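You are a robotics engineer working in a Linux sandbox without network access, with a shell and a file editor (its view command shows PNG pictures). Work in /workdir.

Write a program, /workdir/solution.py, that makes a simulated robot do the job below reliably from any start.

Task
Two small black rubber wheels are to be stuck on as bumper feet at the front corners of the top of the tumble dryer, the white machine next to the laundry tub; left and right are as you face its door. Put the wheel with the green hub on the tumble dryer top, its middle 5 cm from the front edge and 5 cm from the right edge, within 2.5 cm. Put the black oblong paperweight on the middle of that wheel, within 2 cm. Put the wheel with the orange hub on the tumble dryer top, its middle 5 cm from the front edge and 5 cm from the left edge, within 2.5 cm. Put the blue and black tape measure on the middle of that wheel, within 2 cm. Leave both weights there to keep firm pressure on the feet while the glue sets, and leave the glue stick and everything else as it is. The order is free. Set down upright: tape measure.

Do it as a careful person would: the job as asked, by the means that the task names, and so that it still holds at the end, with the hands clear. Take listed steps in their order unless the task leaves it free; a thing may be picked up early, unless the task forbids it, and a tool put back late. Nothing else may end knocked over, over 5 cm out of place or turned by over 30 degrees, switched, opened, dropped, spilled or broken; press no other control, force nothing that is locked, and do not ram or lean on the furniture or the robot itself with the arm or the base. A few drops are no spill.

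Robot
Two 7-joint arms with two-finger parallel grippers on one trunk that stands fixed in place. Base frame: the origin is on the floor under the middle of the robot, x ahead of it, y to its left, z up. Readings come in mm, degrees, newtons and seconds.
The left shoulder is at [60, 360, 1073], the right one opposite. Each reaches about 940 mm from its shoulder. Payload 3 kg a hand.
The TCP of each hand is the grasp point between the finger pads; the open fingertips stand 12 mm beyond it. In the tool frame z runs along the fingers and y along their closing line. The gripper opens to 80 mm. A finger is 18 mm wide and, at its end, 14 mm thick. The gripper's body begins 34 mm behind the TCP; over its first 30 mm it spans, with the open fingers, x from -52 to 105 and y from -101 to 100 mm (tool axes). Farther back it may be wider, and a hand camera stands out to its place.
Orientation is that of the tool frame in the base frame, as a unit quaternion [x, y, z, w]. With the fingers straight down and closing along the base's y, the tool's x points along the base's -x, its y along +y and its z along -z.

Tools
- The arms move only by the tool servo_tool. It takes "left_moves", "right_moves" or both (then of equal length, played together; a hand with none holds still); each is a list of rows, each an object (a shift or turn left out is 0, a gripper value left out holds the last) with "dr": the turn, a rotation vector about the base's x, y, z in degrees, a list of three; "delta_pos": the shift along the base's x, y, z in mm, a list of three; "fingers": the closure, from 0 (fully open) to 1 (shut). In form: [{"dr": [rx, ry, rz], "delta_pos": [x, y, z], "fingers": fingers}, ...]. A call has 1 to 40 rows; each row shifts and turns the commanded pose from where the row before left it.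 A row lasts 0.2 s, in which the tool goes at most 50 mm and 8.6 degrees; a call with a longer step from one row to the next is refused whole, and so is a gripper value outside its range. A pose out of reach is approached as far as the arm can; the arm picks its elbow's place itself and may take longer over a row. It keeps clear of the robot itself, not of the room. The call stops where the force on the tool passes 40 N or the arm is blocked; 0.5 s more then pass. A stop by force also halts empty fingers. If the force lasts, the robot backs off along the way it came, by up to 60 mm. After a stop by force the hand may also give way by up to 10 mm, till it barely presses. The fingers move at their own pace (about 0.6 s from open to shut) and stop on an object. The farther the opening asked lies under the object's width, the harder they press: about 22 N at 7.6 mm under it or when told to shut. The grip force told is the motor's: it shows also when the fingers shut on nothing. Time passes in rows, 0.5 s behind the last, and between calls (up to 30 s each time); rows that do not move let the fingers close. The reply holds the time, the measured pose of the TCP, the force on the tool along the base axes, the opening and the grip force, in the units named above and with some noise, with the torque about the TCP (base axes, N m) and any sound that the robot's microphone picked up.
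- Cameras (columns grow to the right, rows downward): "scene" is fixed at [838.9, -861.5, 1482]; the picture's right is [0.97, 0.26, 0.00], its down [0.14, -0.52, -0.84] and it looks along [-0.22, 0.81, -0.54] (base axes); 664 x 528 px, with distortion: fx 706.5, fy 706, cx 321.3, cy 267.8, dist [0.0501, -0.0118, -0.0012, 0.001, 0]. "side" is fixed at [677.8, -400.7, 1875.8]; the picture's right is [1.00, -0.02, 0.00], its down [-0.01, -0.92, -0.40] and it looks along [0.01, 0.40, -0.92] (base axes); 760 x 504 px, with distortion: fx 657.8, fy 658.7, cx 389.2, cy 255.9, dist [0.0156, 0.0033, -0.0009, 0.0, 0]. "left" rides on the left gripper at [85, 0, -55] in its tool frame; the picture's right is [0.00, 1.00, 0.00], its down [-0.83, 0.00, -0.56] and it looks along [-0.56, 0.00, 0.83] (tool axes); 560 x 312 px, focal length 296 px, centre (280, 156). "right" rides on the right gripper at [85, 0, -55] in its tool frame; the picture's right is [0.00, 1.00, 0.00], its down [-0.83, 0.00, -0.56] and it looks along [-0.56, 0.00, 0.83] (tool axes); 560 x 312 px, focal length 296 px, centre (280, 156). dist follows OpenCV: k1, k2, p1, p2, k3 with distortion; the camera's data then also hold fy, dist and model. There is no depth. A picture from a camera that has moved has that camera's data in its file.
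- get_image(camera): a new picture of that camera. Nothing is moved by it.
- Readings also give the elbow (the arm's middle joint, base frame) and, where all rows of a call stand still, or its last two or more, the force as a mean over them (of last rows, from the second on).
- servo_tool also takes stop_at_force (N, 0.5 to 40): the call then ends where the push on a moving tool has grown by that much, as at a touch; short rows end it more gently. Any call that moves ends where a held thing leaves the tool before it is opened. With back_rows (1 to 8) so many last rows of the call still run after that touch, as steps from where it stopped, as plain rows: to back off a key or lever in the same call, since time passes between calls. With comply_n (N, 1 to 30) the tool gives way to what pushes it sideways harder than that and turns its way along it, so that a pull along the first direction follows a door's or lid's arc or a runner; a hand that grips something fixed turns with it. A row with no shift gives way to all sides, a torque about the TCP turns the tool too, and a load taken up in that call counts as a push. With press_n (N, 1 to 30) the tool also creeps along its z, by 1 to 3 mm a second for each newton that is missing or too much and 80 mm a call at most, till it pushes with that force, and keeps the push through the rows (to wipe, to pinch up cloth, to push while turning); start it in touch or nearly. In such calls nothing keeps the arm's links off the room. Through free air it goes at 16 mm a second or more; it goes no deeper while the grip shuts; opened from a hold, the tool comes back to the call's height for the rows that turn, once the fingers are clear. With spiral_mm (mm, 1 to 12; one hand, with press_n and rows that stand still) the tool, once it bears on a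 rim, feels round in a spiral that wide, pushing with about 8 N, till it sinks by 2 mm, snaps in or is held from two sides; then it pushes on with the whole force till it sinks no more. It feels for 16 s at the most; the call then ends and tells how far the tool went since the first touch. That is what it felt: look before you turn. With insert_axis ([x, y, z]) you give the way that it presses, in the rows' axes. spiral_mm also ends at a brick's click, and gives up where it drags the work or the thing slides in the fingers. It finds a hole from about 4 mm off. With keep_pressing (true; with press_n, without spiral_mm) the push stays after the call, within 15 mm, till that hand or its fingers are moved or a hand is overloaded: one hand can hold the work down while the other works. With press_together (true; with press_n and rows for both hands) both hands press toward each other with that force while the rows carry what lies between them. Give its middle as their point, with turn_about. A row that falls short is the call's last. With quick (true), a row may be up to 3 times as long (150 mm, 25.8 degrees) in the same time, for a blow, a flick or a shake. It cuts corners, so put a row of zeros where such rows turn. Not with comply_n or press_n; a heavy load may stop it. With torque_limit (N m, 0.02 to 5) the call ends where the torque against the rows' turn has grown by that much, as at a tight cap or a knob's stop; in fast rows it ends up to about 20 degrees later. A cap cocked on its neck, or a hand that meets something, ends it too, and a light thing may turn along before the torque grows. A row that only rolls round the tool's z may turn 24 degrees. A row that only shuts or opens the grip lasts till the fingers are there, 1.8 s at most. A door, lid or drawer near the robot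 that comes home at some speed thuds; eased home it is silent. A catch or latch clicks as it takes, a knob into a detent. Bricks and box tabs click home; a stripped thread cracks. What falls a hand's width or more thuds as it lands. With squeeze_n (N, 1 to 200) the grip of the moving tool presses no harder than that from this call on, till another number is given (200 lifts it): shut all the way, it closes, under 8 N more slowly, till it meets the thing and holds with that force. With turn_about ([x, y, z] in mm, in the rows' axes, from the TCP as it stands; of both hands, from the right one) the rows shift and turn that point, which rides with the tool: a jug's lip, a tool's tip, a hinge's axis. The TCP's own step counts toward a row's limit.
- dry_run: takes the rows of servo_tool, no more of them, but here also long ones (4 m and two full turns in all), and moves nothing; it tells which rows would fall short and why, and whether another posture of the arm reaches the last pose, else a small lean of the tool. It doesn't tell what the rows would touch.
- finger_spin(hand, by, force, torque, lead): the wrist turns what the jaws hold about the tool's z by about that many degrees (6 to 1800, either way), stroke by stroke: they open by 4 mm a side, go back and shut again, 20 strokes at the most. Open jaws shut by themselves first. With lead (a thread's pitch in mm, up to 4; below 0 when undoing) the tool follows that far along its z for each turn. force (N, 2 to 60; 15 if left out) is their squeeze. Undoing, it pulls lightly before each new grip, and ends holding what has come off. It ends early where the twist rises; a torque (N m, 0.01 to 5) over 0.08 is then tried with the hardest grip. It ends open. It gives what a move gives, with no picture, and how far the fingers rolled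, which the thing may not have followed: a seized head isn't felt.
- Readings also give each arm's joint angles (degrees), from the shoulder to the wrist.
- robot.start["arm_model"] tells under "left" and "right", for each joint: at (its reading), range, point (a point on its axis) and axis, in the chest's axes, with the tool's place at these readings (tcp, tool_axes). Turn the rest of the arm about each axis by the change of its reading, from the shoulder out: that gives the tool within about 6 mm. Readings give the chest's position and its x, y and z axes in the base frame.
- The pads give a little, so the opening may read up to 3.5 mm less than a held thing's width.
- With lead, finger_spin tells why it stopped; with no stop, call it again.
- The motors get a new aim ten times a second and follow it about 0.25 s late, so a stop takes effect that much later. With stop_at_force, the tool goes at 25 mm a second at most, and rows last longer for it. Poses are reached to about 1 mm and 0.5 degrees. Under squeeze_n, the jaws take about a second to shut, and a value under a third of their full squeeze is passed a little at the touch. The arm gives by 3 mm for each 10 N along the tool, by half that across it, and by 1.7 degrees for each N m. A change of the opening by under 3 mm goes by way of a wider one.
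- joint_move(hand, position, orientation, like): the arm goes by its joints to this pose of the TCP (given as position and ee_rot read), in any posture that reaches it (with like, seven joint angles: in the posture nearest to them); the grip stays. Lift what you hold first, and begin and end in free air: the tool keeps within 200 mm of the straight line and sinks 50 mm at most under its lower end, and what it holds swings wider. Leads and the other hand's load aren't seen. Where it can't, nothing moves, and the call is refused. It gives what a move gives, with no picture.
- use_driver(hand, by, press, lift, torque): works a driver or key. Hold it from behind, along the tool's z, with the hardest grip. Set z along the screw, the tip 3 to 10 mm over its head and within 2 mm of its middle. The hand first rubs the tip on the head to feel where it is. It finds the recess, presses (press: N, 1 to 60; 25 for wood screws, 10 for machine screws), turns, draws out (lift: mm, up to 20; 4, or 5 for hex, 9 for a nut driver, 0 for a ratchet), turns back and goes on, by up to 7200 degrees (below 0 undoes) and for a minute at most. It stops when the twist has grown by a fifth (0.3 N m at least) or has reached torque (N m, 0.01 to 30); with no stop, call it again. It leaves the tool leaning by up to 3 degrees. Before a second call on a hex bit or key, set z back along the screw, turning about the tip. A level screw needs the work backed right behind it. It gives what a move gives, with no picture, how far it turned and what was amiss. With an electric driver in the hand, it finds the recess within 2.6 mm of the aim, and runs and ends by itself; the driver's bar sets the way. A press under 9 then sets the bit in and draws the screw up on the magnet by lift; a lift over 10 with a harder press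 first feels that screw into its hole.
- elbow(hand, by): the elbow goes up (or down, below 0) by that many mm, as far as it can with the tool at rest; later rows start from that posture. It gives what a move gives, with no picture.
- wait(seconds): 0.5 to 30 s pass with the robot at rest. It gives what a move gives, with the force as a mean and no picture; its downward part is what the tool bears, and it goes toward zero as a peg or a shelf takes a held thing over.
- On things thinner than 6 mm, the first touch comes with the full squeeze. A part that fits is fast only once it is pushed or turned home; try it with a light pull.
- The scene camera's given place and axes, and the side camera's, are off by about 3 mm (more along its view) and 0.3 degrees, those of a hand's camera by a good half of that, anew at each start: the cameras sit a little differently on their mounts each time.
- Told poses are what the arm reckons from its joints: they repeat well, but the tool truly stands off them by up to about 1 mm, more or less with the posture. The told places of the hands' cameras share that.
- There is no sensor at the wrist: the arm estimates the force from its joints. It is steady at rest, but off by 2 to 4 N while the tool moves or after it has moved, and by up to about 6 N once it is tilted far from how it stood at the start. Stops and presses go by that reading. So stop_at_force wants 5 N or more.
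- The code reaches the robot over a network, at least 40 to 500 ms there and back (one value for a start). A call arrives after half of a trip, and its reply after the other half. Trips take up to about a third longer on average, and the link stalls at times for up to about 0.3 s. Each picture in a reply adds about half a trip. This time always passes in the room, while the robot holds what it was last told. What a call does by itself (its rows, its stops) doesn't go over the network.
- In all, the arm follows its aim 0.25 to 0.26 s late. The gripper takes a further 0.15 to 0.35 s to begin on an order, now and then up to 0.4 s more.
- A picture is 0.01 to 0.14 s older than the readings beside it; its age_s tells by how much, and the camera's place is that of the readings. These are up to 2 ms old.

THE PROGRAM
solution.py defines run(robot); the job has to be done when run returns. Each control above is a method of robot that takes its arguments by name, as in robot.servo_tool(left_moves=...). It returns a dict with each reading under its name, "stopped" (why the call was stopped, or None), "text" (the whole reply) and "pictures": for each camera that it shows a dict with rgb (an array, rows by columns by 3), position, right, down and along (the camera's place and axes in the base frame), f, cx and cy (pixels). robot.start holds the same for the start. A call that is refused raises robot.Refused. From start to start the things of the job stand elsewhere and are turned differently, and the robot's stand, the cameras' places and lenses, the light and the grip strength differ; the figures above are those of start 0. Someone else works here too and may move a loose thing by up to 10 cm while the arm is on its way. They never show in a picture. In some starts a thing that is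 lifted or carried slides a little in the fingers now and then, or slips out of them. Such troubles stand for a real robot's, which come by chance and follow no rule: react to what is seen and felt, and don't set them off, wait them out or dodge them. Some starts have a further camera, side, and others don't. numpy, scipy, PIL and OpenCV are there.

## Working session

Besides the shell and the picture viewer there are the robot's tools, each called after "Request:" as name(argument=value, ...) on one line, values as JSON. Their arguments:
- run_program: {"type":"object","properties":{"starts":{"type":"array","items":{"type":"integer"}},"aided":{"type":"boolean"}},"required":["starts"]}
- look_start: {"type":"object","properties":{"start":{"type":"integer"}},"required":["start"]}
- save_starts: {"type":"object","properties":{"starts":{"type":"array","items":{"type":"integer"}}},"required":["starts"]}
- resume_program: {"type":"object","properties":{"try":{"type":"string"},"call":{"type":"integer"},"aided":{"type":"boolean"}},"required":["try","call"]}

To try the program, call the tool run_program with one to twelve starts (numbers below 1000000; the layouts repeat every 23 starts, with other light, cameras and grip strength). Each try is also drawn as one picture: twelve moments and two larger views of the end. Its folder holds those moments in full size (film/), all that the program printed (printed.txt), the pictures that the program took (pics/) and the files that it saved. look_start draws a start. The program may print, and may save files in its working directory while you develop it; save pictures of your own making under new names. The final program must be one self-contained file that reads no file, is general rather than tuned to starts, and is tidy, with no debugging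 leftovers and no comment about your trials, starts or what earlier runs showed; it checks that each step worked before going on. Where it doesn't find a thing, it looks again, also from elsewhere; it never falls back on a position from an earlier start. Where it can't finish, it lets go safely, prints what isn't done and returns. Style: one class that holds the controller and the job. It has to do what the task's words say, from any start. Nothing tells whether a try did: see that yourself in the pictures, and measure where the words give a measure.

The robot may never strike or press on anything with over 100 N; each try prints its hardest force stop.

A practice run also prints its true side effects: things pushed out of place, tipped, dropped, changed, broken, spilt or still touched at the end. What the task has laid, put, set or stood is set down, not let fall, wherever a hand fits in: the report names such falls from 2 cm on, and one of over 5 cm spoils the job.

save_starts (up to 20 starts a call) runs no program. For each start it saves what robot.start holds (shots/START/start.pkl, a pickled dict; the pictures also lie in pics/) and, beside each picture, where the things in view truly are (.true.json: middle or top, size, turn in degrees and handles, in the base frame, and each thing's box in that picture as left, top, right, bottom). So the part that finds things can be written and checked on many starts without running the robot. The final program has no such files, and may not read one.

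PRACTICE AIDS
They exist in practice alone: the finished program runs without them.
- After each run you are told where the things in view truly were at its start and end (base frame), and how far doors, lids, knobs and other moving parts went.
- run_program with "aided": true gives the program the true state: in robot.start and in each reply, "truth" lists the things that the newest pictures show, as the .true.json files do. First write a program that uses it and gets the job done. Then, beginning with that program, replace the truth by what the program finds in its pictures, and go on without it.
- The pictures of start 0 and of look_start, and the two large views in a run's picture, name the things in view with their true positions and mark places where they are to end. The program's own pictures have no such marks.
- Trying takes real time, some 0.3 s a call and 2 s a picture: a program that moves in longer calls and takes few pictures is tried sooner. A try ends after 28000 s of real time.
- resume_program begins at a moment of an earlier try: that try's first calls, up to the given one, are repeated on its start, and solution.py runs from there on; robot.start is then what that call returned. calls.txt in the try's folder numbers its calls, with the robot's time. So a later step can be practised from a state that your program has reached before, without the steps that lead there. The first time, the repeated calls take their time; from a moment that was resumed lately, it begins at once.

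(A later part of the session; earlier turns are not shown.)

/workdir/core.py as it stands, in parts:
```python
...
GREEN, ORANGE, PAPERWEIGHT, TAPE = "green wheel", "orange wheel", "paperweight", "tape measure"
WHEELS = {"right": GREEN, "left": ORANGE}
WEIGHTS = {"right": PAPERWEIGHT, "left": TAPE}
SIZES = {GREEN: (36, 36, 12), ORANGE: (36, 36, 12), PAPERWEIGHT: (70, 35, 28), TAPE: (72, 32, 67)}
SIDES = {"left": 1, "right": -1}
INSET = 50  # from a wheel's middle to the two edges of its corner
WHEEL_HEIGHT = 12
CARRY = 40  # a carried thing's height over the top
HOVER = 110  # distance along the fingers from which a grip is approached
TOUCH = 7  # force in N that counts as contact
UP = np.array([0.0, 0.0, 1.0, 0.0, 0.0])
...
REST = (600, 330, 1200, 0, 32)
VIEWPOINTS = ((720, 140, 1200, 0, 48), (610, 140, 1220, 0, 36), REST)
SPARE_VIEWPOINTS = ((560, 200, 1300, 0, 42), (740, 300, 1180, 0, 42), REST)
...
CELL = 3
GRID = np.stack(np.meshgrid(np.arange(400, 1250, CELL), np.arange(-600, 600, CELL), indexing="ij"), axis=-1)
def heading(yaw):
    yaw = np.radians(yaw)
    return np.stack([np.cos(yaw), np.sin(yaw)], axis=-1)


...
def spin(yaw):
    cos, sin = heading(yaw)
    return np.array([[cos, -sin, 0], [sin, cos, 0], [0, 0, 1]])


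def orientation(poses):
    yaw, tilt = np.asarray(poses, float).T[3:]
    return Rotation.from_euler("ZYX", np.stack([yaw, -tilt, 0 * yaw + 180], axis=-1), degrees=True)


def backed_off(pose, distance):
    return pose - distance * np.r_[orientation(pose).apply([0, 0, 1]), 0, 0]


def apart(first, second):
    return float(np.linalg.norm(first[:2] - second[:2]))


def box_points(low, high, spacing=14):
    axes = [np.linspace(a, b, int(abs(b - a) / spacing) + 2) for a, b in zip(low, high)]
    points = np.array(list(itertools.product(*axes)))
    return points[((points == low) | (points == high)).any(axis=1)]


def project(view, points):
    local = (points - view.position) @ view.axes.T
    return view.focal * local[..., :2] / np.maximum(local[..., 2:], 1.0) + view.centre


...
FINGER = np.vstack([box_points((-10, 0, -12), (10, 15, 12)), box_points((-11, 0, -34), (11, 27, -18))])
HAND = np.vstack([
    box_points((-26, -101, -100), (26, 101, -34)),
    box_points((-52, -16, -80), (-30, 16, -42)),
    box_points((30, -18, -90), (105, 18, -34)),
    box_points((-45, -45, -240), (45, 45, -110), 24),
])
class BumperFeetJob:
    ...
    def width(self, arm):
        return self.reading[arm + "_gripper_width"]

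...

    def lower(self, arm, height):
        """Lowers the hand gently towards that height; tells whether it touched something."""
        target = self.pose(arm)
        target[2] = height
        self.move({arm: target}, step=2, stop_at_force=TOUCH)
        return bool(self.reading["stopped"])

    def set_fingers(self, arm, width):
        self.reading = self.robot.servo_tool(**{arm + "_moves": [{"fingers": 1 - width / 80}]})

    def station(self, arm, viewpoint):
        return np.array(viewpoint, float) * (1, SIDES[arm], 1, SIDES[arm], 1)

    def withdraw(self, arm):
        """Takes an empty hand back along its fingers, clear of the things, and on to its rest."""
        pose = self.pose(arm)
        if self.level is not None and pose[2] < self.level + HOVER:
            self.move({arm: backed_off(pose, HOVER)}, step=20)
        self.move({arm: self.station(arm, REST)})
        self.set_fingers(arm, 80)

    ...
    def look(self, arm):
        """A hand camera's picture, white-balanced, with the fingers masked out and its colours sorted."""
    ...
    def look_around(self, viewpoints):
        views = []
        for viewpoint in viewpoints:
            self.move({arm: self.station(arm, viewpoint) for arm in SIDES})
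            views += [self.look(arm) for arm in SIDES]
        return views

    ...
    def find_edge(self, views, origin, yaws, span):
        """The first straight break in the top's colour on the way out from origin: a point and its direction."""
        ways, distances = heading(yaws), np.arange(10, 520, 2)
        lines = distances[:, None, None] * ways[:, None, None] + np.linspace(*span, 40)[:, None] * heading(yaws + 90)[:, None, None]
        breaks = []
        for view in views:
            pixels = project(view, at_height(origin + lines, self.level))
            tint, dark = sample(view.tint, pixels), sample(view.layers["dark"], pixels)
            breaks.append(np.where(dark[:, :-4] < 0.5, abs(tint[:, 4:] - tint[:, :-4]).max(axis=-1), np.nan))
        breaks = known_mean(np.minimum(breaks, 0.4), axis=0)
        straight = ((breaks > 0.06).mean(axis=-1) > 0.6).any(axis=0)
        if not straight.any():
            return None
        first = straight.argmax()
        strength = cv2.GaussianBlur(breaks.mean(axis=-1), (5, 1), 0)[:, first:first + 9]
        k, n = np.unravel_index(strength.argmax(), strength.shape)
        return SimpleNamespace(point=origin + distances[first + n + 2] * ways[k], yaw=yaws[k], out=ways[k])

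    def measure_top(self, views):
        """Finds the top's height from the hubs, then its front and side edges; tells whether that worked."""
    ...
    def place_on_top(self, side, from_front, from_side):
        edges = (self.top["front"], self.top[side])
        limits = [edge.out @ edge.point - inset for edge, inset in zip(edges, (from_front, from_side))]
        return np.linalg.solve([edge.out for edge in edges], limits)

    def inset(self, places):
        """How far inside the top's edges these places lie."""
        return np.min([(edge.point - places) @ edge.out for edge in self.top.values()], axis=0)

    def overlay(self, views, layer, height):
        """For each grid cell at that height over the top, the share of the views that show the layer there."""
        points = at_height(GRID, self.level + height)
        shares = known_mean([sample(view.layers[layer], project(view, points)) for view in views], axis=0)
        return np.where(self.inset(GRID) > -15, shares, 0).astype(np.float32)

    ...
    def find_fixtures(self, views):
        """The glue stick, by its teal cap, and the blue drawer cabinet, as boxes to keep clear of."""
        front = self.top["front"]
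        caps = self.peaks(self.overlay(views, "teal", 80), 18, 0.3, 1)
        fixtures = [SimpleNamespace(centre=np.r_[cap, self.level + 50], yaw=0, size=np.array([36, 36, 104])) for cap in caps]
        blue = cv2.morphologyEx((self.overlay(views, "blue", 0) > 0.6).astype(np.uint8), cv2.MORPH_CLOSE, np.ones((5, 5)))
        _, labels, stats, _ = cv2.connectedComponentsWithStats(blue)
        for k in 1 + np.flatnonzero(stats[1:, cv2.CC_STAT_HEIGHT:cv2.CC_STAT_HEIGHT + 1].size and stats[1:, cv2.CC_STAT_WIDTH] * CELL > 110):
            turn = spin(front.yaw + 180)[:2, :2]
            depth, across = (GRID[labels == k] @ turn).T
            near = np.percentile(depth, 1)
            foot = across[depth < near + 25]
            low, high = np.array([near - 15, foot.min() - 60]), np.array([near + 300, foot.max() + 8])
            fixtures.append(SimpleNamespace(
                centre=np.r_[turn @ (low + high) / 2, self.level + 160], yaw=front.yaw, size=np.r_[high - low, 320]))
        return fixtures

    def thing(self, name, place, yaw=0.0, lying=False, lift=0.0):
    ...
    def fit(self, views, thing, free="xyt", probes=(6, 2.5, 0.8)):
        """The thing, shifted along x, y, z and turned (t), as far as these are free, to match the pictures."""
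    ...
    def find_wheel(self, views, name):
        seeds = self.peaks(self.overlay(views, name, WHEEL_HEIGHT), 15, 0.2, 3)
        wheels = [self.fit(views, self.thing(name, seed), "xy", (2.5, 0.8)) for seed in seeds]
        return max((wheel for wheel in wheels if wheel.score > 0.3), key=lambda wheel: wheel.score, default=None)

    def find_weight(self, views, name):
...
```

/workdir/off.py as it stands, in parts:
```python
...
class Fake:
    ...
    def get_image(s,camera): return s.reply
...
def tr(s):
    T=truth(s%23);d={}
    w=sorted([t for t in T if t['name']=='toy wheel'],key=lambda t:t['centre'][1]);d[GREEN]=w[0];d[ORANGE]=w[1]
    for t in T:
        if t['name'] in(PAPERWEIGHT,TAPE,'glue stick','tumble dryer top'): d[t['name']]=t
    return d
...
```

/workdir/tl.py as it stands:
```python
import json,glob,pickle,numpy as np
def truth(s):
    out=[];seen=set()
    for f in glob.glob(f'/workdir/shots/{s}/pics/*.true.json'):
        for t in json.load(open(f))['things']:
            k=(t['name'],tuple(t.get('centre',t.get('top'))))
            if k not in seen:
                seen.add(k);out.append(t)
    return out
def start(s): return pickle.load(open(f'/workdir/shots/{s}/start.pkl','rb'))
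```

```bash
cd /workdir && python3 - <<'EOF'
import re
s=open('core.py').read()
s=s.replace("np.arange(10, 520, 2)","np.arange(-30, 520, 2)")
old=s[s.index("        blue = cv2.morphologyEx((self.overlay"):s.index("        return fixtures\n")]
new='''        _, labels, stats, _ = cv2.connectedComponentsWithStats((self.overlay(views, "blue", 0) > 0.1).astype(np.uint8))
        for k in 1 + np.flatnonzero(stats[1:, cv2.CC_STAT_AREA] * CELL ** 2 > 12000):
            turn = spin(front.yaw + 180)[:2, :2]
            depth, across = (GRID[labels == k] @ turn).T
            near = depth.min()
            low, high = np.array([near - 15, across.min() - 60]), np.array([near + 300, across[depth < near + 20].max() + 3])
            fixtures.append(SimpleNamespace(
                centre=np.r_[turn @ (low + high) / 2, self.level + 160], yaw=front.yaw, size=np.r_[high - low, 320]))
'''
s=s.replace(old,new)
s=s.replace('''    def lower(self, arm, height):''','''    def travel(self, targets, **options):
        """A move through free air that has to succeed."""
        if not (self.move(targets, **options) or self.move(targets, **options)):
            raise RuntimeError(f"an arm did not get where it was sent ({self.reading['stopped'] or 'out of reach'})")

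    def lower(self, arm, height):''')
s=s.replace('''            self.move({arm: backed_off(pose, HOVER)}, step=20)
        self.move({arm: self.station(arm, REST)})''','''            self.travel({arm: backed_off(pose, HOVER)}, step=20)
        self.travel({arm: self.station(arm, REST)})''')
s=s.replace("self.move({arm: self.station(arm, viewpoint) for arm in SIDES})","self.travel({arm: self.station(arm, viewpoint) for arm in SIDES})")
s=s.replace('''def backed_off(pose, distance):
    return pose - distance * np.r_[orientation(pose).apply([0, 0, 1]), 0, 0]''','''def backed_off(poses, distance):
    return poses - distance * orientation(poses).apply([0, 0, 1]) @ np.eye(3, 5)''')
s=s.replace('''def project(view, points):''','''def box_distance(box, points):
    beyond = abs((points - box.centre) @ spin(box.yaw)) - box.size / 2
    return np.linalg.norm(np.maximum(beyond, 0), axis=-1) + np.minimum(beyond.max(axis=-1), 0)


def project(view, points):''')
s+='''
    def covers(self, weight, wheel):
        return box_distance(weight, np.r_[wheel.centre[:2], weight.centre[2]]) < 12

    def take_stock(self, views):
        """Renews what is known of the top and all on it; tells whether every thing is accounted for."""
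        if self.top is None and not self.measure_top(views):
            return False
        self.fixtures = self.find_fixtures(views)
        weights = [weight for name in WEIGHTS.values() if (weight := self.find_weight(views, name))]
        wheels = []
        for name in WHEELS.values():
            wheel, before = self.find_wheel(views, name), self.things.get(name)
            if not wheel and before and any(self.covers(weight, before) for weight in weights):
                wheel = before
            wheels += [wheel] if wheel else []
        self.things = {wheel.name: wheel for wheel in wheels}
        for weight in weights:
            lift = WHEEL_HEIGHT * any(self.covers(weight, wheel) for wheel in wheels)
            self.things[weight.name] = self.fit(views, self.thing(weight.name, weight.centre, weight.yaw, weight.lying, lift))
        return len(self.things) == len(SIZES)

    def survey(self):
        """Looks the top over, and once more from elsewhere if anything is missing."""
        views = self.look_around(VIEWPOINTS)
        if not self.take_stock(views):
            self.take_stock(views + self.look_around(SPARE_VIEWPOINTS))
        if self.top is None:
            raise RuntimeError("the dryer's top was not found")

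    def recheck(self, arm, thing):
        """The thing as the hand's camera now shows it from close by, or None if it is no longer there."""
        views = [self.look(arm)]
        if thing.name in WHEELS.values():
            seen = self.find_wheel(views, thing.name)
        else:
            seen = self.fit(views, self.thing(thing.name, thing.centre, thing.yaw, thing.lying, thing.lift))
        there = seen and seen.score > 0.3 and apart(seen.centre, thing.centre) < 10 and abs(seen.yaw - thing.yaw) < 12
        return seen if there else None

    # ------------------------------------------------------------ planning

    def goal(self, side):
        return self.place_on_top(side, INSET, INSET)

    def spots(self):
        """Places where a thing may be put for a while, or that a carry may go round by."""
        insets = [(80, 220), (80, 300), *itertools.product((160, 240), (80, 190, 300))]
        return [self.place_on_top(side, *inset) for inset in insets for side in SIDES if inset[1] < 300 or side == "left"]

    def wheel_done(self, things, side):
        return WHEELS[side] in things and apart(things[WHEELS[side]].centre, self.goal(side)) < 12

    def weight_done(self, things, side):
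        weight = things.get(WEIGHTS[side])
        if not weight or not self.wheel_done(things, side) or (weight.name == TAPE and weight.lying):
            return False
        return apart(weight.centre, things[WHEELS[side]].centre) < 10

    def reach_offset(self, arm, poses):
        """From the shoulder to where the wrist meets the tool's axis, in the tool's axes."""
        return orientation(poses).inv().apply(poses[:, :3] - self.shoulders[arm]) - (0, 0, 207)

    def strain(self, arm, poses):
        """How awkward each pose is for the arm, from its link lengths; infinite where it can't be held."""
        x, y, along = self.reach_offset(arm, poses).T
        stretch = np.hypot(along, np.hypot(x, y) - 88)
        forearm = np.arccos(np.clip((stretch ** 2 + 393 ** 2 - 327 ** 2) / (2 * 393 * stretch), -1, 1))
        bend = np.degrees(np.arccos(along / stretch) - forearm) - 12
        twist = SIDES[arm] * np.degrees(np.arctan2(y, x))
        cost = np.maximum(stretch - 680, 0) / 8 + np.maximum(15 - bend, 0) / 5 + abs(twist - 10) / 30
        return np.where((stretch < 712) & (bend > -15) & (twist > -15) & (twist < 165), cost, np.inf)

    def crowding(self, arm, poses, points, obstacles):
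        """How close the wrist and these points of the tool come to the obstacles; infinite if too close."""
        inward = -self.reach_offset(arm, poses) * (1, 1, 0)
        inward /= np.linalg.norm(inward, axis=1, keepdims=True)
        wrist = np.stack([88 * inward - (0, 0, 207), 153 * inward - (0, 0, 282)], axis=1)
        turns = orientation(poses).as_matrix().transpose(0, 2, 1)
        gaps = np.full(len(poses), np.inf)
        for parts, radius in ((points, 0), (wrist, 65)):
            placed = poses[:, None, :3] + parts @ turns
            for box in obstacles:
                gaps = np.minimum(gaps, box_distance(box, placed).min(axis=1) - radius)
        return np.where(gaps > 5, (np.maximum(25 - gaps, 0) / 5) ** 2, np.inf)

    def hand_points(self, width):
        finger = FINGER + (0, width / 2, 0)
        return np.vstack([HAND, finger, finger * (1, -1, 1)])

    def opening(self, thing):
        return thing.size[1] + (30 if thing.name == TAPE else 20)

    def access_costs(self, arm, poses, thing, obstacles):
        """The cost of bringing the open hand to each pose and of lifting the thing from there."""
        above = poses + 12 * UP
        hover = backed_off(above, HOVER)
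        on_the_way = hover + 0.15 * (self.station(arm, REST) - hover)
        stages = [poses, poses + CARRY * UP, backed_off(above, 30), backed_off(above, 65), hover]
        costs = np.max([self.strain(arm, stage) for stage in stages], axis=0)
        usable = np.isfinite(costs)
        if usable.any():
            points = self.hand_points(self.opening(thing))
            costs[usable] += np.max([self.crowding(arm, stage[usable], points, obstacles) for stage in [*stages, on_the_way]], axis=0)
        return costs

    def obstacles(self, things, thing):
        """All that the hand has to keep clear of while it handles the thing, but not a wheel under it."""
        others = [other for other in things.values() if other.name != thing.name]
        return self.fixtures + [other for other in others if not (thing.lift and other.name in WHEELS.values() and self.covers(thing, other))]

    def grip_height(self, thing, tilt):
        """The TCP's height over a thing's foot: fingertips just off the top, the hand's body clear of the thing."""
        cos, sin = heading(tilt)
        fingertips = 12 * cos + 9 * sin
        if thing.name in WHEELS.values():
            return fingertips + 2
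        return max(fingertips + 4, thing.size[2] - 34 + 10 / cos)

    def grips(self, things, thing):
        """Ways to take the thing across its width, cheapest first, as (cost, arm, pose)."""
        is_wheel = thing.name in WHEELS.values()
        if is_wheel and any(self.covers(things[name], thing) for name in WEIGHTS.values() if name in things):
            return []
        found = []
        for arm, side in SIDES.items():
            yaws = np.arange(-60, 130, 10) if is_wheel else [(side * thing.yaw + 60) % 180 - 60]
            options = list(itertools.product(side * np.array(yaws), range(0, 46, 5), (0,) if is_wheel else (0, 8, 16, 23)))
            poses = np.array([
                [*thing.centre[:2] - back * heading(yaw), self.level + thing.lift + self.grip_height(thing, tilt), yaw, tilt]
                for yaw, tilt, back in options
            ])
            costs = self.access_costs(arm, poses, thing, self.obstacles(things, thing))
            for cost, pose, (_, tilt, back) in zip(costs, poses, options):
                failures = sum(arm == other and abs(pose - failed).max() < 8 for other, failed in self.failed_grips)
                found.append((cost + tilt / 10 + back / 3 + 6 * failures, arm, pose))
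        return sorted((grip for grip in found if np.isfinite(grip[0])), key=lambda grip: grip[0])

    def route(self, arm, start, ending, points, obstacles):
        """The cost and the stops of the best carry from start, straight or by a detour, through the ending."""
        best = (np.inf, None)
        for via in [None, *self.spots()]:
            stops = [start, *ending]
            if via is not None:
                share = apart(start, via) / (apart(start, via) + apart(via, ending[0]))
                stops.insert(1, np.r_[via, (start + share * (ending[0] - start))[2:]])
            legs = list(zip(stops, stops[1:]))
            poses = np.vstack([np.linspace(a, b, 2 + int(apart(a, b) / 25))[1:] for a, b in legs])
            cost = sum(apart(a, b) for a, b in legs) / 150 + self.strain(arm, poses).max() / 2
            if cost < best[0]:
                cost += self.crowding(arm, poses, points, obstacles).max() / 2
                best = min(best, (cost, stops), key=lambda option: option[0])
        return best

    def plan(self, things, name, place, grips, side=None):
        """The best way to move a thing to that place, onto the wheel of that side if one is given."""
        thing = things[name]
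        lift = WHEEL_HEIGHT if side else 0
        obstacles = [box for box in self.obstacles(things, thing) if not side or box is not things[WHEELS[side]]]
        best = None
        for cost, arm, grip in [grip for arm in SIDES for grip in [grip for grip in grips if grip[1] == arm][:4]]:
            back = apart(grip, thing.centre)
            if (best and cost > best.cost) or (side and back > 10):
                continue
            yaws = SIDES[arm] * np.arange(-60, 100, 10)
            puts = np.array([[*place - back * heading(yaw), grip[2] - thing.lift + lift, yaw, grip[4]] for yaw in yaws])
            hanging = box_points(-thing.size / 2 - (0, 0, 30), thing.size / 2) @ spin(thing.yaw).T
            load = orientation(grip).inv().apply(thing.centre + hanging - grip[:3])
            costs = self.access_costs(arm, puts, thing, obstacles) + self.crowding(arm, puts, load, obstacles)
            k = np.argmin(costs + abs(yaws - grip[3]) / 90)
            if not np.isfinite(costs[k]):
                continue
            ending = [puts[k] + (CARRY - lift) * UP]
            if side:
                ending.insert(0, ending[0] - 80 * np.r_[self.top[side].out, 0, 0, 0])
            points = np.vstack([self.hand_points(thing.size[1]), load])
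            carry, stops = self.route(arm, grip + (CARRY - thing.lift) * UP, ending, points, obstacles)
            if stops and (not best or cost + costs[k] + carry < best.cost):
                result = self.thing(name, place, thing.yaw + yaws[k] - grip[3], thing.lying, lift)
                best = SimpleNamespace(
                    cost=cost + costs[k] + carry, arm=arm, thing=thing, grip=grip, stops=stops, side=side, result=result)
        return best

    def next_step(self, things):
        """The easiest move that does a step of the job, or None."""
        moves = []
        for side in SIDES:
            wheel, weight = things.get(WHEELS[side]), things.get(WEIGHTS[side])
            if wheel and not self.wheel_done(things, side):
                moves.append(self.plan(things, wheel.name, self.goal(side), self.grips(things, wheel)))
            elif wheel and weight and not self.weight_done(things, side) and not (weight.name == TAPE and weight.lying):
                moves.append(self.plan(things, weight.name, wheel.centre[:2], self.grips(things, weight), side))
        return min(filter(None, moves), key=lambda move: move.cost, default=None)

    def unfinished(self):
        names = []
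        for side in SIDES:
            names += [] if self.wheel_done(self.things, side) else [WHEELS[side]]
            names += [] if self.weight_done(self.things, side) else [WEIGHTS[side]]
        return names

    def choose_move(self):
        """A step of the job if one is easy; else maybe a move that clears its way or brings a thing nearer."""
        direct = self.next_step(self.things)
        if direct and direct.cost < 18:
            return direct
        moves = [direct] if direct else []
        for thing in [self.things[name] for name in self.unfinished() if name in self.things]:
            grips = self.grips(self.things, thing)
            parked = min(apart(thing.centre, spot) for spot in self.spots()) < 10
            asides = filter(None, (self.plan(self.things, thing.name, spot, grips) for spot in self.spots()))
            for aside in sorted(asides, key=lambda move: move.cost)[:8]:
                then = self.next_step({**self.things, thing.name: aside.result})
                if then or not parked:
                    aside.cost += 3 + (then.cost if then else 100)
                    moves.append(aside)
        return min(moves, key=lambda move: move.cost, default=None)

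    # ------------------------------------------------------------- the job

    def holds(self, arm):
        return self.carrying is not None and self.width(arm) > 15

    def pick(self, move):
        """Takes the thing after a close look at it; tells whether the fingers are properly on it."""
        arm, thing = move.arm, move.thing
        self.set_fingers(arm, self.opening(thing))
        self.travel({arm: backed_off(move.grip + 12 * UP, HOVER)})
        seen = self.recheck(arm, thing)
        if not seen:
            print(f"The {thing.name} is not where it was.")
            return False
        grip = move.grip + np.r_[(seen.centre - thing.centre)[:2], 0, seen.yaw - thing.yaw, 0]
        is_wheel = thing.name in WHEELS.values()
        arrived = self.move({arm: grip + 12 * UP}, step=5, stop_at_force=TOUCH + 3)
        if arrived and self.lower(arm, grip[2] - 12 * is_wheel):
            touch = self.pose(arm) + 2 * UP
            arrived = abs(touch[2] - grip[2]) < 9
            self.move({arm: touch})
            if arrived and is_wheel:
                self.level += touch[2] - grip[2]
        if not arrived:
            print(f"The hand did not get down to the {thing.name}.")
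            self.failed_grips.append((arm, move.grip))
            return False
        rise = self.pose(arm)[2] - move.grip[2]
        move.stops = [grip + (move.stops[0] - move.grip)] + move.stops[1:]
        move.stops = [stop + rise * UP for stop in move.stops]
        self.set_fingers(arm, 0)
        if not -6 < self.width(arm) - thing.size[1] < 10:
            print(f"The fingers did not close on the {thing.name}.")
            self.failed_grips.append((arm, move.grip))
            self.set_fingers(arm, self.opening(thing))
            return False
        self.carrying = move
        return True

    def carry(self, move):
        """Takes the held thing to just over its place; a weight's wheel is looked at again on the way."""
        arm, stops = move.arm, list(move.stops)
        while stops:
            arrived = self.move({arm: stops.pop(0)}, step=15)
            if not self.holds(arm):
                print(f"The {move.thing.name} slipped out of the fingers.")
                return False
            if not arrived:
                print(f"The carry of the {move.thing.name} was cut short.")
                return False
            if move.side and len(stops) == 1:
                wheel = self.things[WHEELS[move.side]]
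                seen = self.recheck(arm, wheel)
                if not seen:
                    print(f"The {wheel.name} is not where it was.")
                    return False
                self.things[wheel.name] = seen
                stops[0][:2] += (seen.centre - wheel.centre)[:2]
        return True

    def let_go(self):
        """Sets what is carried down by touch where it is and opens; gives the height of its foot over the top."""
        move, height = self.carrying, None
        if move and self.holds(move.arm):
            foot = move.stops[0][2] - CARRY
            if self.lower(move.arm, foot - 8):
                height = self.pose(move.arm)[2] - foot
            if self.holds(move.arm):
                self.set_fingers(move.arm, self.opening(move.thing))
        self.carrying = None
        return height

    def transfer(self, move):
        delivered = self.pick(move) and self.carry(move)
        height = self.let_go()
        if delivered and move.side and height is not None and height < WHEEL_HEIGHT / 2:
            print(f"The {move.thing.name} did not come to rest on its wheel.")
            del self.things[WHEELS[move.side]]
        self.withdraw(move.arm)

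    def run(self):
        try:
            self.travel({arm: self.station(arm, (*REST[:4], 0)) for arm in SIDES})
            self.survey()
            for _ in range(24):
                move = self.choose_move()
                if not move:
                    break
                self.transfer(move)
                self.survey()
        except (RuntimeError, self.robot.Refused) as trouble:
            print(f"Stopped: {trouble}")
            self.let_go()
        missing = self.unfinished() if self.top else list(SIZES)
        print("Not in place: " + ", ".join(missing) if missing else "Both feet are in place and weighted.")


def run(robot):
    BumperFeetJob(robot).run()
'''
open('core.py','w').write(s)
EOF
cat > simplan.py <<'EOF'
from off import *
def world(s):
    d=tr(s);j=BumperFeetJob(Fake());c=np.array(d['tumble dryer top']['top']);j.level=850.
    E=lambda p,y:SimpleNamespace(point=np.array(p,float),yaw=y,out=heading(y))
    j.top={'front':E((c[0]-283,c[1]),180),'left':E((c[0],c[1]+300),90),'right':E((c[0],c[1]-300),270)}
    j.things={n:j.thing(n,np.array(d[n]['centre'],float),0.) for n in SIZES}
    j.fixtures=[SimpleNamespace(centre=np.array([c[0]+97+157,c[1]-135-120,1010]),yaw=0,size=np.array([315,240,320.]))]
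    g=d.get('glue stick',{'centre':[c[0]+110,c[1]]})['centre']
    j.fixtures.append(SimpleNamespace(centre=np.array([g[0],g[1],900]),yaw=0,size=np.array([36,36,104.])))
    return j
def play(j,verbose=True):
    n=0
    for _ in range(12):
        t=time.time();m=j.choose_move()
        if not m: break
        n+=1
        if verbose: print('   %-7s %-5s cost %4.1f'%(m.thing.name[:6],m.arm,m.cost),np.round(m.grip[[0,1,3,4]]).astype(int),'back %d'%apart(m.grip,m.thing.centre),'->',' '.join(str(np.round(p[[0,1,3]]).astype(int)) for p in m.stops[1:]),'t %.1f'%(time.time()-t))
        j.things[m.thing.name]=m.result
    return n,j.unfinished()
if __name__=='__main__':
    for s in map(int,sys.argv[1:]) if sys.argv[1:] else range(23):
        print(s);print('   ',play(world(s)))
EOF
python3 simplan.py 2>&1
```

```text
0
   green   right cost  1.7 [735 -86  10   0] back 0 -> [ 670 -290    0] t 1.1
   orange  left  cost  4.2 [712  25  10  10] back 0 -> [700  40   9] [670 210   0] t 0.7
   tape m  left  cost  2.4 [779 103   0   5] back 0 -> [670 130   0] [670 210   0] t 0.3
   paperw  right cost 10.8 [ 915 -253    0   35] back 0 -> [ 670 -210  -50] [ 670 -290  -50] t 0.1
    (4, [])
1
   green   right cost  1.3 [636 -82  20   0] back 0 -> [ 670 -240    0] t 1.2
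   orange  left  cost  1.4 [646  88 -10   0] back 0 -> [670 260   0] t 0.7
   paperw  right cost  3.0 [ 830 -164    0   10] back 0 -> [ 670 -160    0] [ 670 -240    0] t 0.3
   tape m  left  cost  6.8 [905 264   0  20] back 0 -> [670 180   0] [670 260   0] t 0.1
    (4, [])
2
   green   right cost  2.9 [786 -28  20  10] back 0 -> [ 670 -240    0] t 0.8
   paperw  right cost  1.9 [ 794 -261    0    0] back 0 -> [ 670 -160    0] [ 670 -240    0] t 0.6
   orange  right cost  9.6 [787 107  30  35] back 0 -> [700  90  33] [670 260  40] t 0.5
   tape m  left  cost  3.5 [840 165   0  10] back 0 -> [670 180   0] [670 260   0] t 0.1
    (4, [])
3
   orange  left  cost  1.7 [687  40 -20   0] back 0 -> [720 210   0] t 1.2
   tape m  left  cost  3.4 [838 151   0  15] back 0 -> [720 130   0] [720 210   0] t 0.8
   green   right cost  4.0 [703 -77   0   0] back 0 -> [ 720 -290   10] t 0.6
   paperw  right cost  1.2 [ 784 -201    0    0] back 0 -> [ 720 -210    0] [ 720 -290    0] t 0.1
    (4, [])
4
   orange  left  cost  1.3 [729 108 -10   0] back 0 -> [620 260   0] t 1.0
   green   right cost  1.6 [734 -70  10   0] back 0 -> [ 620 -240    0] t 0.7
   tape m  left  cost  3.3 [845 239   0  10] back 0 -> [620 180   0] [620 260   0] t 0.1
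   paperw  right cost 37.2 [894 -11   0  45] back 23 -> [710 -88 -30] t 2.4
   paperw  right cost  3.4 [ 730 -100  -30    0] back 0 -> [ 620 -160    0] [ 620 -240    0] t 0.3
    (5, [])
5
   green   right cost  2.0 [ 748 -107   10    5] back 0 -> [ 670 -290    0] t 1.0
   orange  left  cost  2.7 [731  55  10   0] back 0 -> [670 210   0] t 0.7
   tape m  left  cost  2.7 [808 135   0   5] back 0 -> [670 130   0] [670 210   0] t 0.3
   paperw  right cost  5.4 [844 -94   0  20] back 0 -> [ 670 -210    0] [ 670 -290    0] t 0.2
    (4, [])
6
   green   right cost  6.7 [861 -93  10  25] back 0 -> [ 780 -150   -8] [ 670 -290  -40] t 0.5
   paperw  right cost  2.3 [ 819 -242    0    5] back 0 -> [ 670 -210    0] [ 670 -290    0] t 0.5
   orange  right cost  9.0 [849   7  30  35] back 0 -> [860 -40  30] [670 210  30] t 0.3
   tape m  left  cost  6.6 [865 101   0  20] back 0 -> [670 130   0] [670 210   0] t 0.1
    (4, [])
7
   orange  left  cost  2.7 [692  -3 -20   0] back 0 -> [720 160  20] t 1.2
   tape m  left  cost  4.2 [862 137   0  20] back 0 -> [720  80 -10] [720 160 -10] t 0.7
   paperw  right cost  6.4 [ 738 -278    0    5] back 0 -> [ 830 -200    0] t 8.6
   green   right cost  1.5 [ 702 -130   10    0] back 0 -> [ 720 -340  -10] t 0.5
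   paperw  right cost  2.4 [ 830 -200    0    5] back 0 -> [ 720 -260  -10] [ 720 -340  -10] t 0.1
    (5, [])
8
   green   right cost  1.9 [ 670 -158   10    5] back 0 -> [ 670 -340  -10] t 1.1
   paperw  right cost  2.2 [ 765 -112    0    0] back 0 -> [ 670 -260  -10] [ 670 -340  -10] t 0.8
   orange  left  cost  3.8 [656 -52 -20   0] back 0 -> [670 160  30] t 0.6
   tape m  left  cost  2.4 [803 152   0   5] back 0 -> [670  80 -10] [670 160 -10] t 0.2
    (4, [])
9
   green   right cost  1.5 [ 723 -120   10    0] back 0 -> [ 620 -290    0] t 1.0
   orange  left  cost  1.7 [707  25 -20   0] back 0 -> [620 210 -10] t 0.7
   tape m  left  cost  3.4 [831 219   0   5] back 0 -> [620 130   0] [620 210   0] t 0.2
   paperw  right cost 29.2 [ 880 -294    0   45] back 23 -> [ 792 -245  -40] t 3.0
   paperw  right cost  3.7 [ 810 -260  -40    0] back 0 -> [ 620 -210    0] [ 620 -290    0] t 0.1
    (5, [])
10
   green   right cost  1.5 [ 589 -109   20    0] back 0 -> [ 620 -290    0] t 1.4
   paperw  right cost  2.0 [ 787 -280    0    0] back 0 -> [ 620 -210    0] [ 620 -290    0] t 0.9
   orange  left  cost  3.4 [594  25  20   0] back 0 -> [620 210   0] t 0.7
   tape m  left  cost  3.4 [723  -9   0   5] back 0 -> [620 130   0] [620 210   0] t 0.3
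    (4, [])
11
   green   right cost  1.6 [735 -49  10   0] back 0 -> [ 670 -240    0] t 1.0
   orange  left  cost  1.8 [746  45 -10   0] back 0 -> [670 260   0] t 0.7
   paperw  right cost  4.9 [ 853 -133    0   15] back 0 -> [ 670 -160    0] [ 670 -240    0] t 0.3
   tape m  left  cost 11.5 [926 168   0  40] back 0 -> [670 180  50] [670 260  50] t 0.1
    (4, [])
12
   orange  left  cost  1.9 [677  21 -10   0] back 0 -> [620 210 -10] t 1.2
   green   right cost  2.1 [693 -97  10   5] back 0 -> [ 620 -290    0] t 0.7
   paperw  right cost  3.8 [786 -53   0  10] back 0 -> [ 620 -210    0] [ 620 -290    0] t 0.4
   tape m  left  cost 11.5 [934 223   0  40] back 0 -> [620 130  40] [620 210  40] t 0.1
    (4, [])
13
   green   right cost  1.5 [ 634 -108   10    0] back 0 -> [ 620 -290    0] t 1.3
   orange  right cost  2.7 [638  36  30  10] back 0 -> [620 210  30] t 0.8
   tape m  left  cost  3.2 [752  15   0   5] back 0 -> [620 130   0] [620 210   0] t 0.4
   paperw  right cost 15.7 [ 868 -230    0   40] back 8 -> [ 616 -203  -60] [ 616 -283  -60] t 0.1
    (4, [])
14
   orange  left  cost  3.6 [738  69  30   0] back 0 -> [620 260   0] t 1.1
   green   right cost  7.6 [734 -30 -70   0] back 0 -> [650  10 -51] [ 620 -240    0] t 0.7
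   paperw  right cost  2.1 [748 -92   0   0] back 0 -> [ 620 -160    0] [ 620 -240    0] t 0.4
   tape m  left  cost 10.6 [875  56   0  40] back 0 -> [620 180  50] [620 260  50] t 0.1
    (4, [])
15
   green   right cost  7.6 [865 -98  20  20] back 0 -> [750 -40  13] [ 720 -290    0] t 0.5
   paperw  right cost  1.8 [ 808 -218    0    5] back 0 -> [ 720 -210    0] [ 720 -290    0] t 0.4
   tape m  left  cost 16.9 [780 106   0  10] back 0 -> [750 -40 -20] t 5.5
   orange  left  cost 11.4 [881  40   0  30] back 0 -> [720 210  30] t 0.1
   tape m  left  cost  3.0 [750 -40 -20  10] back 0 -> [720 130   0] [720 210   0] t 0.2
    (5, [])
16
   green   right cost  1.3 [ 712 -120   10    0] back 0 -> [ 720 -290    0] t 1.1
   orange  left  cost  1.9 [702   8 -20   0] back 0 -> [720 210   0] t 0.7
   paperw  right cost  5.0 [ 896 -294    0   20] back 0 -> [ 720 -210    0] [ 720 -290    0] t 0.3
   tape m  left  cost  6.7 [849  43   0  25] back 0 -> [720 130   0] [720 210   0] t 0.2
    (4, [])
17
   green   right cost  1.5 [ 686 -119   10    0] back 0 -> [ 720 -290  -10] t 1.2
   paperw  right cost  1.9 [ 813 -250    0    5] back 0 -> [ 720 -210    0] [ 720 -290    0] t 0.8
   orange  left  cost  2.5 [690  11 -10   5] back 0 -> [720 210 -10] t 0.6
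   tape m  left  cost  2.1 [793 127   0   5] back 0 -> [720 130   0] [720 210   0] t 0.2
    (4, [])
18
   green   right cost  5.2 [ 861 -160    0   15] back 0 -> [ 780 -310   -6] [ 670 -340  -10] t 0.3
   paperw  right cost  5.8 [ 889 -369    0   20] back 0 -> [ 670 -260  -10] [ 670 -340  -10] t 0.2
   tape m  right cost 10.7 [762 -58   0   5] back 0 -> [ 700 -170   10] t 3.8
   orange  right cost  5.6 [854 -32  20  30] back 0 -> [670 160  30] t 0.3
   tape m  right cost  3.7 [ 700 -170   10   10] back 0 -> [670  80  30] [670 160  30] t 0.2
    (5, [])
19
   orange  left  cost  1.2 [672 104 -10   0] back 0 -> [670 260   0] t 1.2
   green   right cost  2.4 [658 -60  20   0] back 0 -> [ 670 -240  -20] t 0.8
   paperw  right cost  1.5 [ 769 -212    0    0] back 0 -> [ 670 -160    0] [ 670 -240    0] t 0.3
   tape m  left  cost  4.4 [850 134   0  20] back 0 -> [670 180   0] [670 260   0] t 0.1
    (4, [])
20
   green   right cost  1.4 [ 626 -122   10    0] back 0 -> [ 620 -290    0] t 1.2
   orange  left  cost  1.4 [626  44 -20   0] back 0 -> [620 210 -10] t 0.8
   paperw  right cost  2.3 [ 807 -224    0    0] back 0 -> [ 620 -210    0] [ 620 -290    0] t 0.3
   tape m  left  cost  4.6 [863 199   0  15] back 0 -> [620 130   0] [620 210   0] t 0.1
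    (4, [])
21
   green   right cost  1.7 [725 -85  10   0] back 0 -> [ 670 -290    0] t 1.0
   paperw  right cost 10.4 [884 -84   0  35] back 0 -> [ 670 -210  -50] [ 670 -290  -50] t 0.7
   tape m  left  cost  8.1 [655 141   0   0] back 0 -> [780 180   0] t 12.9
   orange  left  cost  3.6 [717  34 -20   0] back 0 -> [670 210  20] t 0.6
   tape m  left  cost  1.8 [780 180   0   0] back 0 -> [670 130   0] [670 210   0] t 0.2
    (5, [])
22
   green   right cost 14.7 [ 909 -118  -10   35] back 0 -> [ 670 -290  -50] t 0.1
   paperw  right cost 11.1 [ 916 -236    0   40] back 0 -> [ 670 -210  -50] [ 670 -290  -50] t 0.1
   tape m  left  cost 20.0 [816  84   0  20] back 0 -> [860 180   0] t 2.0
   orange  right cost 13.5 [894  -3  20  45] back 0 -> [670 210  10] t 0.1
   tape m  left  cost  4.3 [860 180   0  15] back 0 -> [670 130   0] [670 210   0] t 0.1
    (5, [])
```

```bash
cd /workdir && df -h . | tail -1 && ls runs/007_start2/pics && cat > dev_tail.py <<'EOF'


# ---- development wrapper
import pickle, time as _time, traceback
class Proxy:
    def __init__(s, robot):
        s.r = robot; s.start = robot.start; s.Refused = robot.Refused; s.log = []; s.tag = ''; s.truth = robot.start.get('truth'); s.last = robot.start
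    def __getattr__(s, name):
        def call(**k):
            rep = getattr(s.r, name)(**k)
            if name != 'get_image': s.last = rep
            e = {**{a: b for a, b in s.last.items() if a not in ('pictures', 'arm_model', 'truth')}, **rep}
            if name == 'get_image':
                e['pictures'] = {c: {**p, 'rgb': cv2.imencode('.png', p['rgb'])[1]} for c, p in rep['pictures'].items()}
            s.truth = rep.get('truth', s.truth)
            s.log.append((s.tag, name, {a: b for a, b in k.items() if 'moves' not in a}, e))
            return rep
        return call
class Dev(BumperFeetJob):
    EXTRA = True
    def note(s, *a):
        s.out.write(f'[{len(s.robot.log)} {s.reading["time"]:.0f}s] ' + ' '.join(str(x) for x in a) + '\n'); s.out.flush()
    def survey(s):
        s.robot.tag = 'survey'; super().survey()
        s.note('survey level %.1f' % s.level, ' '.join('%s%s y%d %s%s s%.2f' % (n[:2], np.round(t.centre[:2]).astype(int), t.yaw % 180, 'L' * t.lying, '^' * bool(t.lift), t.score) for n, t in s.things.items()))
    def transfer(s, m):
        s.note('MOVE', m.thing.name, m.arm, 'cost %.1f' % m.cost, np.round(m.grip).astype(int), '->', [list(np.round(p[[0, 1, 3]]).astype(int).tolist()) for p in m.stops[1:]])
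        s.robot.tag = 'pick ' + m.thing.name; super().transfer(m)
    def recheck(s, arm, thing):
        r = super().recheck(arm, thing)
        s.note('  recheck', thing.name, None if not r else (np.round(r.centre - thing.centre, 1), round(float(r.yaw - thing.yaw), 1), round(float(r.score), 2))); return r
    def snap(s, arm, tag):
        if s.EXTRA:
            t = s.robot.tag; s.robot.tag = tag; s.robot.get_image(camera=arm); s.robot.tag = t
    def carry(s, m):
        s.note('  gripped', s.width(m.arm), np.round(s.pose(m.arm), 1), 'q', s.reading[m.arm + '_joint angles'])
        s.snap(m.arm, 'gripped ' + m.thing.name); s.robot.tag = 'carry ' + m.thing.name
        return super().carry(m)
    def move(s, targets, *a, **k):
        r = super().move(targets, *a, **k)
        if not r and k.get('step') != 2: s.note('  move failed', s.robot.tag, s.reading['stopped'], {x: np.round(s.pose(x) - t, 1) for x, t in targets.items()}, [s.reading[x + '_joint angles'] for x in targets])
        return r
    def lower(s, arm, h):
        r = super().lower(arm, h)
        if r and s.carrying:
            s.note('  touched', np.round(s.pose(arm), 1), s.reading[arm + '_contact_force'], s.width(arm), 'q', s.reading[arm + '_joint angles']); s.snap(arm, 'down ' + s.carrying.thing.name)
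        return r
    def let_go(s):
        r = super().let_go(); s.note('  let go', r if r is None else round(float(r), 1)); s.robot.tag = 'withdraw'; return r
def run(robot):
    p = Proxy(robot); j = Dev(p); j.out = open('dev.txt', 'w')
    globals()['print'] = lambda *a: (j.note('PRINT', *a), __builtins__['print'](*a) if isinstance(__builtins__, dict) else __builtins__.print(*a))
    try: j.run()
    except Exception: j.note(traceback.format_exc()); raise
    finally: pickle.dump(p.log, open('log.pkl', 'wb'))
EOF
cat core.py dev_tail.py > solution.py
```

```text
/dev/vda        252G  1.8G   80G   3% /
000_left.json
000_left.png
000_right.json
000_right.png
000_scene.json
000_scene.png
000_side.json
000_side.png
004_left.json
004_left.png
005_right.json
005_right.png
007_left.json
007_left.png
008_right.json
008_right.png
```

Request:
run_program(starts=[0,19,4,22], aided=true)

```text
start 0: the program ran to its end; ended at 201 s after 134 calls; force stops 0; side effects: none; picture: runs/008_start0/film.png
truly, at the start (base frame, mm): toy wheel middle [735.0, -86.0, 856.0], turned -21.0 degrees; tumble dryer top top [903.0, -40.0, 850.0], turned -90.0 degrees; paperweight middle [915.0, -253.0, 864.0], turned -180.0 degrees; toy wheel middle [712.0, 25.0, 856.0], turned 114.0 degrees; tape measure middle [779.0, 103.0, 883.0], turned 180.0 degrees; tumble dryer water tank middle [686.0, 148.0, 768.0], slid to 0.0 (shut 0.0, open 200.0); tumble dryer start button middle [612.0, -295.0, 760.0], slid to -0.0 (shut 0.0, open 2.0); tumble dryer program dial middle [604.0, -35.0, 776.0], turned to -0.0 degrees (shut 0.0, open 315.0); tumble dryer power button middle [612.0, -190.0, 760.0], slid to -0.0 (shut 0.0, open 2.0)
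truly, at the end (base frame, mm): toy wheel middle [666.0, -286.0, 856.0], turned -29.0 degrees; tumble dryer top top [903.0, -40.0, 850.0], turned -90.0 degrees; paperweight middle [669.0, -285.0, 876.0], turned 130.0 degrees; toy wheel middle [664.0, 209.0, 856.0], turned 102.0 degrees; tape measure middle [664.0, 211.0, 895.0], turned 180.0 degrees
truly, parts that move: tumble dryer water tank slides from 0 (shut) to 200 (open) mm: 0 at the start, 0 to 0 on the way, 0 at the end; tumble dryer start button slides from 0 (shut) to 2 (open) mm: -0 at the start, -0 to -0 on the way, -0 at the end; tumble dryer program dial turns from 0 (shut) to 315 (open) degrees: -0 at the start, -0 to -0 on the way, -0 at the end; tumble dryer power button slides from 0 (shut) to 2 (open) mm: -0 at the start, -0 to -0 on the way, -0 at the end; top left pocket finds cabinet drawer slides from 0 (shut) to 125 (open) mm: 0 at the start, 0 to 0 on the way, 0 at the end; second left pocket finds cabinet drawer slides from 0 (shut) to 125 (open) mm: 0 at the start, 0 to 0 on the way, 0 at the end; top second pocket finds cabinet drawer slides from 0 (shut) to 125 (open) mm: 0 at the start, 0 to 0 on the way, 0 at the end; second second pocket finds cabinet drawer slides from 0 (shut) to 125 (open) mm: 0 at the start, 0 to 0 on the way, 0 at the end
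The green wheel slipped out of the fingers.
Both feet are in place and weighted.

start 19: the program ran to its end; ended at 171 s after 112 calls; force stops 0; side effects: none; picture: runs/008_start19/film.png
truly, at the start (base frame, mm): toy wheel middle [658.0, -60.0, 856.0], turned -16.0 degrees; tumble dryer top top [903.0, 10.0, 850.0], turned -90.0 degrees; paperweight middle [769.0, -212.0, 864.0], turned -180.0 degrees; toy wheel middle [672.0, 104.0, 856.0], turned -126.0 degrees; tape measure middle [850.0, 134.0, 883.0], turned 180.0 degrees; tumble dryer water tank middle [686.0, 199.0, 768.0], slid to 0.0 (shut 0.0, open 200.0); tumble dryer program dial middle [604.0, 15.0, 776.0], turned to -0.0 degrees (shut 0.0, open 315.0); tumble dryer start button middle [612.0, -245.0, 760.0], slid to -0.0 (shut 0.0, open 2.0); tumble dryer power button middle [612.0, -140.0, 760.0], slid to -0.0 (shut 0.0, open 2.0); glue stick middle [921.0, 10.0, 898.0], turned 90.0 degrees
truly, at the end (base frame, mm): toy wheel middle [668.0, -239.0, 856.0], turned -56.0 degrees; tumble dryer top top [903.0, 10.0, 850.0], turned -90.0 degrees; paperweight middle [670.0, -237.0, 876.0], turned 180.0 degrees; toy wheel middle [668.0, 258.0, 856.0], turned -116.0 degrees; tape measure middle [668.0, 257.0, 895.0], turned 180.0 degrees
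truly, parts that move: tumble dryer water tank slides from 0 (shut) to 200 (open) mm: 0 at the start, 0 to 0 on the way, 0 at the end; tumble dryer program dial turns from 0 (shut) to 315 (open) degrees: -0 at the start, -0 to -0 on the way, -0 at the end; tumble dryer start button slides from 0 (shut) to 2 (open) mm: -0 at the start, -0 to -0 on the way, -0 at the end; tumble dryer power button slides from 0 (shut) to 2 (open) mm: -0 at the start, -0 to -0 on the way, -0 at the end; top left pocket finds cabinet drawer slides from 0 (shut) to 125 (open) mm: 0 at the start, 0 to 0 on the way, 0 at the end; top second pocket finds cabinet drawer slides from 0 (shut) to 125 (open) mm: 0 at the start, 0 to 0 on the way, 0 at the end; second left pocket finds cabinet drawer slides from 0 (shut) to 125 (open) mm: 0 at the start, 0 to 0 on the way, 0 at the end; second second pocket finds cabinet drawer slides from 0 (shut) to 125 (open) mm: 0 at the start, 0 to 0 on the way, 0 at the end
Both feet are in place and weighted.

start 4: the program ran to its end; ended at 131 s after 82 calls; force stops 0; side effects: none; picture: runs/008_start4/film.png
truly, at the start (base frame, mm): toy wheel middle [734.0, -70.0, 856.0], turned 5.0 degrees; tumble dryer top top [853.0, 10.0, 850.0], turned -90.0 degrees; paperweight middle [917.0, -11.0, 864.0], turned -180.0 degrees; toy wheel middle [729.0, 108.0, 856.0], turned 18.0 degrees; tape measure middle [845.0, 239.0, 883.0], turned 180.0 degrees; tumble dryer power button middle [562.0, -140.0, 760.0], slid to -0.0 (shut 0.0, open 2.0); tumble dryer start button middle [562.0, -245.0, 760.0], slid to -0.0 (shut 0.0, open 2.0); tumble dryer program dial middle [554.0, 15.0, 776.0], turned to -0.0 degrees (shut 0.0,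 open 315.0); tumble dryer water tank middle [636.0, 199.0, 768.0], slid to 0.0 (shut 0.0, open 200.0); washing machine soap drawer middle [665.0, -444.0, 770.0], slid to 0.0 (shut 0.0, open 200.0); second left pocket finds cabinet drawer middle [1035.0, -184.0, 1028.0], slid to 0.0 (shut 0.0, open 125.0); top left pocket finds cabinet drawer middle [1035.0, -184.0, 1101.0], slid to 0.0 (shut 0.0, open 125.0)
truly, at the end (base frame, mm): toy wheel middle [617.0, -237.0, 856.0], turned -15.0 degrees; tumble dryer top top [853.0, 10.0, 850.0], turned -90.0 degrees; paperweight middle [917.0, -11.0, 864.0], turned -180.0 degrees; toy wheel middle [620.0, 263.0, 856.0], turned 28.0 degrees; tape measure middle [845.0, 239.0, 883.0], turned 180.0 degrees; top second pocket finds cabinet drawer middle [1035.0, -281.0, 1101.0], slid to 0.0 (shut 0.0, open 125.0)
truly, parts that move: tumble dryer power button slides from 0 (shut) to 2 (open) mm: -0 at the start, -0 to -0 on the way, -0 at the end; tumble dryer start button slides from 0 (shut) to 2 (open) mm: -0 at the start, -0 to -0 on the way, -0 at the end; tumble dryer program dial turns from 0 (shut) to 315 (open) degrees: -0 at the start, -0 to -0 on the way, -0 at the end; tumble dryer water tank slides from 0 (shut) to 200 (open) mm: 0 at the start, 0 to 0 on the way, 0 at the end; washing machine soap drawer slides from 0 (shut) to 200 (open) mm: 0 at the start, 0 to 0 on the way, 0 at the end; second left pocket finds cabinet drawer slides from 0 (shut) to 125 (open) mm: 0 at the start, 0 to 0 on the way, 0 at the end; top left pocket finds cabinet drawer slides from 0 (shut) to 125 (open) mm: 0 at the start, 0 to 0 on the way, 0 at the end; top second pocket finds cabinet drawer slides from 0 (shut) to 125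 (open) mm: 0 at the start, 0 to 0 on the way, 0 at the end
The fingers did not close on the green wheel.
Stopped: -0.2124999999999999 is not a number from 0 to 1
Not in place: tape measure, paperweight

start 22: the program ran to its end; ended at 288 s after 186 calls; force stops 0; side effects: none; picture: runs/008_start22/film.png
truly, at the start (base frame, mm): toy wheel middle [909.0, -118.0, 856.0], turned 18.0 degrees; tumble dryer top top [903.0, -40.0, 850.0], turned -90.0 degrees; paperweight middle [916.0, -236.0, 864.0], turned -180.0 degrees; toy wheel middle [894.0, -3.0, 856.0], turned -74.0 degrees; tape measure middle [816.0, 84.0, 883.0], turned 180.0 degrees; tumble dryer start button middle [612.0, -295.0, 760.0], slid to -0.0 (shut 0.0, open 2.0); tumble dryer power button middle [612.0, -190.0, 760.0], slid to -0.0 (shut 0.0, open 2.0); tumble dryer water tank middle [686.0, 149.0, 768.0], slid to 0.0 (shut 0.0, open 200.0); washing machine soap drawer middle [715.0, -494.0, 770.0], slid to 0.0 (shut 0.0, open 200.0); tumble dryer program dial middle [604.0, -35.0, 776.0], turned to -0.0 degrees (shut 0.0, open 315.0)
truly, at the end (base frame, mm): toy wheel middle [665.0, -286.0, 856.0], turned -22.0 degrees; tumble dryer top top [903.0, -40.0, 850.0], turned -90.0 degrees; paperweight middle [667.0, -283.0, 876.0], turned 130.0 degrees; toy wheel middle [665.0, 209.0, 856.0], turned -4.0 degrees; tape measure middle [665.0, 210.0, 895.0], turned -179.0 degrees
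truly, parts that move: tumble dryer start button slides from 0 (shut) to 2 (open) mm: -0 at the start, -0 to -0 on the way, -0 at the end; tumble dryer power button slides from 0 (shut) to 2 (open) mm: -0 at the start, -0 to -0 on the way, -0 at the end; tumble dryer water tank slides from 0 (shut) to 200 (open) mm: 0 at the start, 0 to 0 on the way, 0 at the end; washing machine soap drawer slides from 0 (shut) to 200 (open) mm: 0 at the start, 0 to 0 on the way, 0 at the end; tumble dryer program dial turns from 0 (shut) to 315 (open) degrees: -0 at the start, -0 to -0 on the way, -0 at the end; top left pocket finds cabinet drawer slides from 0 (shut) to 125 (open) mm: 0 at the start, 0 to 0 on the way, 0 at the end; second left pocket finds cabinet drawer slides from 0 (shut) to 125 (open) mm: 0 at the start, 0 to 0 on the way, 0 at the end; top second pocket finds cabinet drawer slides from 0 (shut) to 125 (open) mm: 0 at the start, 0 to 0 on the way, 0 at the end
The hand did not get down to the paperweight.
The hand did not get down to the orange wheel.
The hand did not get down to the orange wheel.
Both feet are in place and weighted.
```

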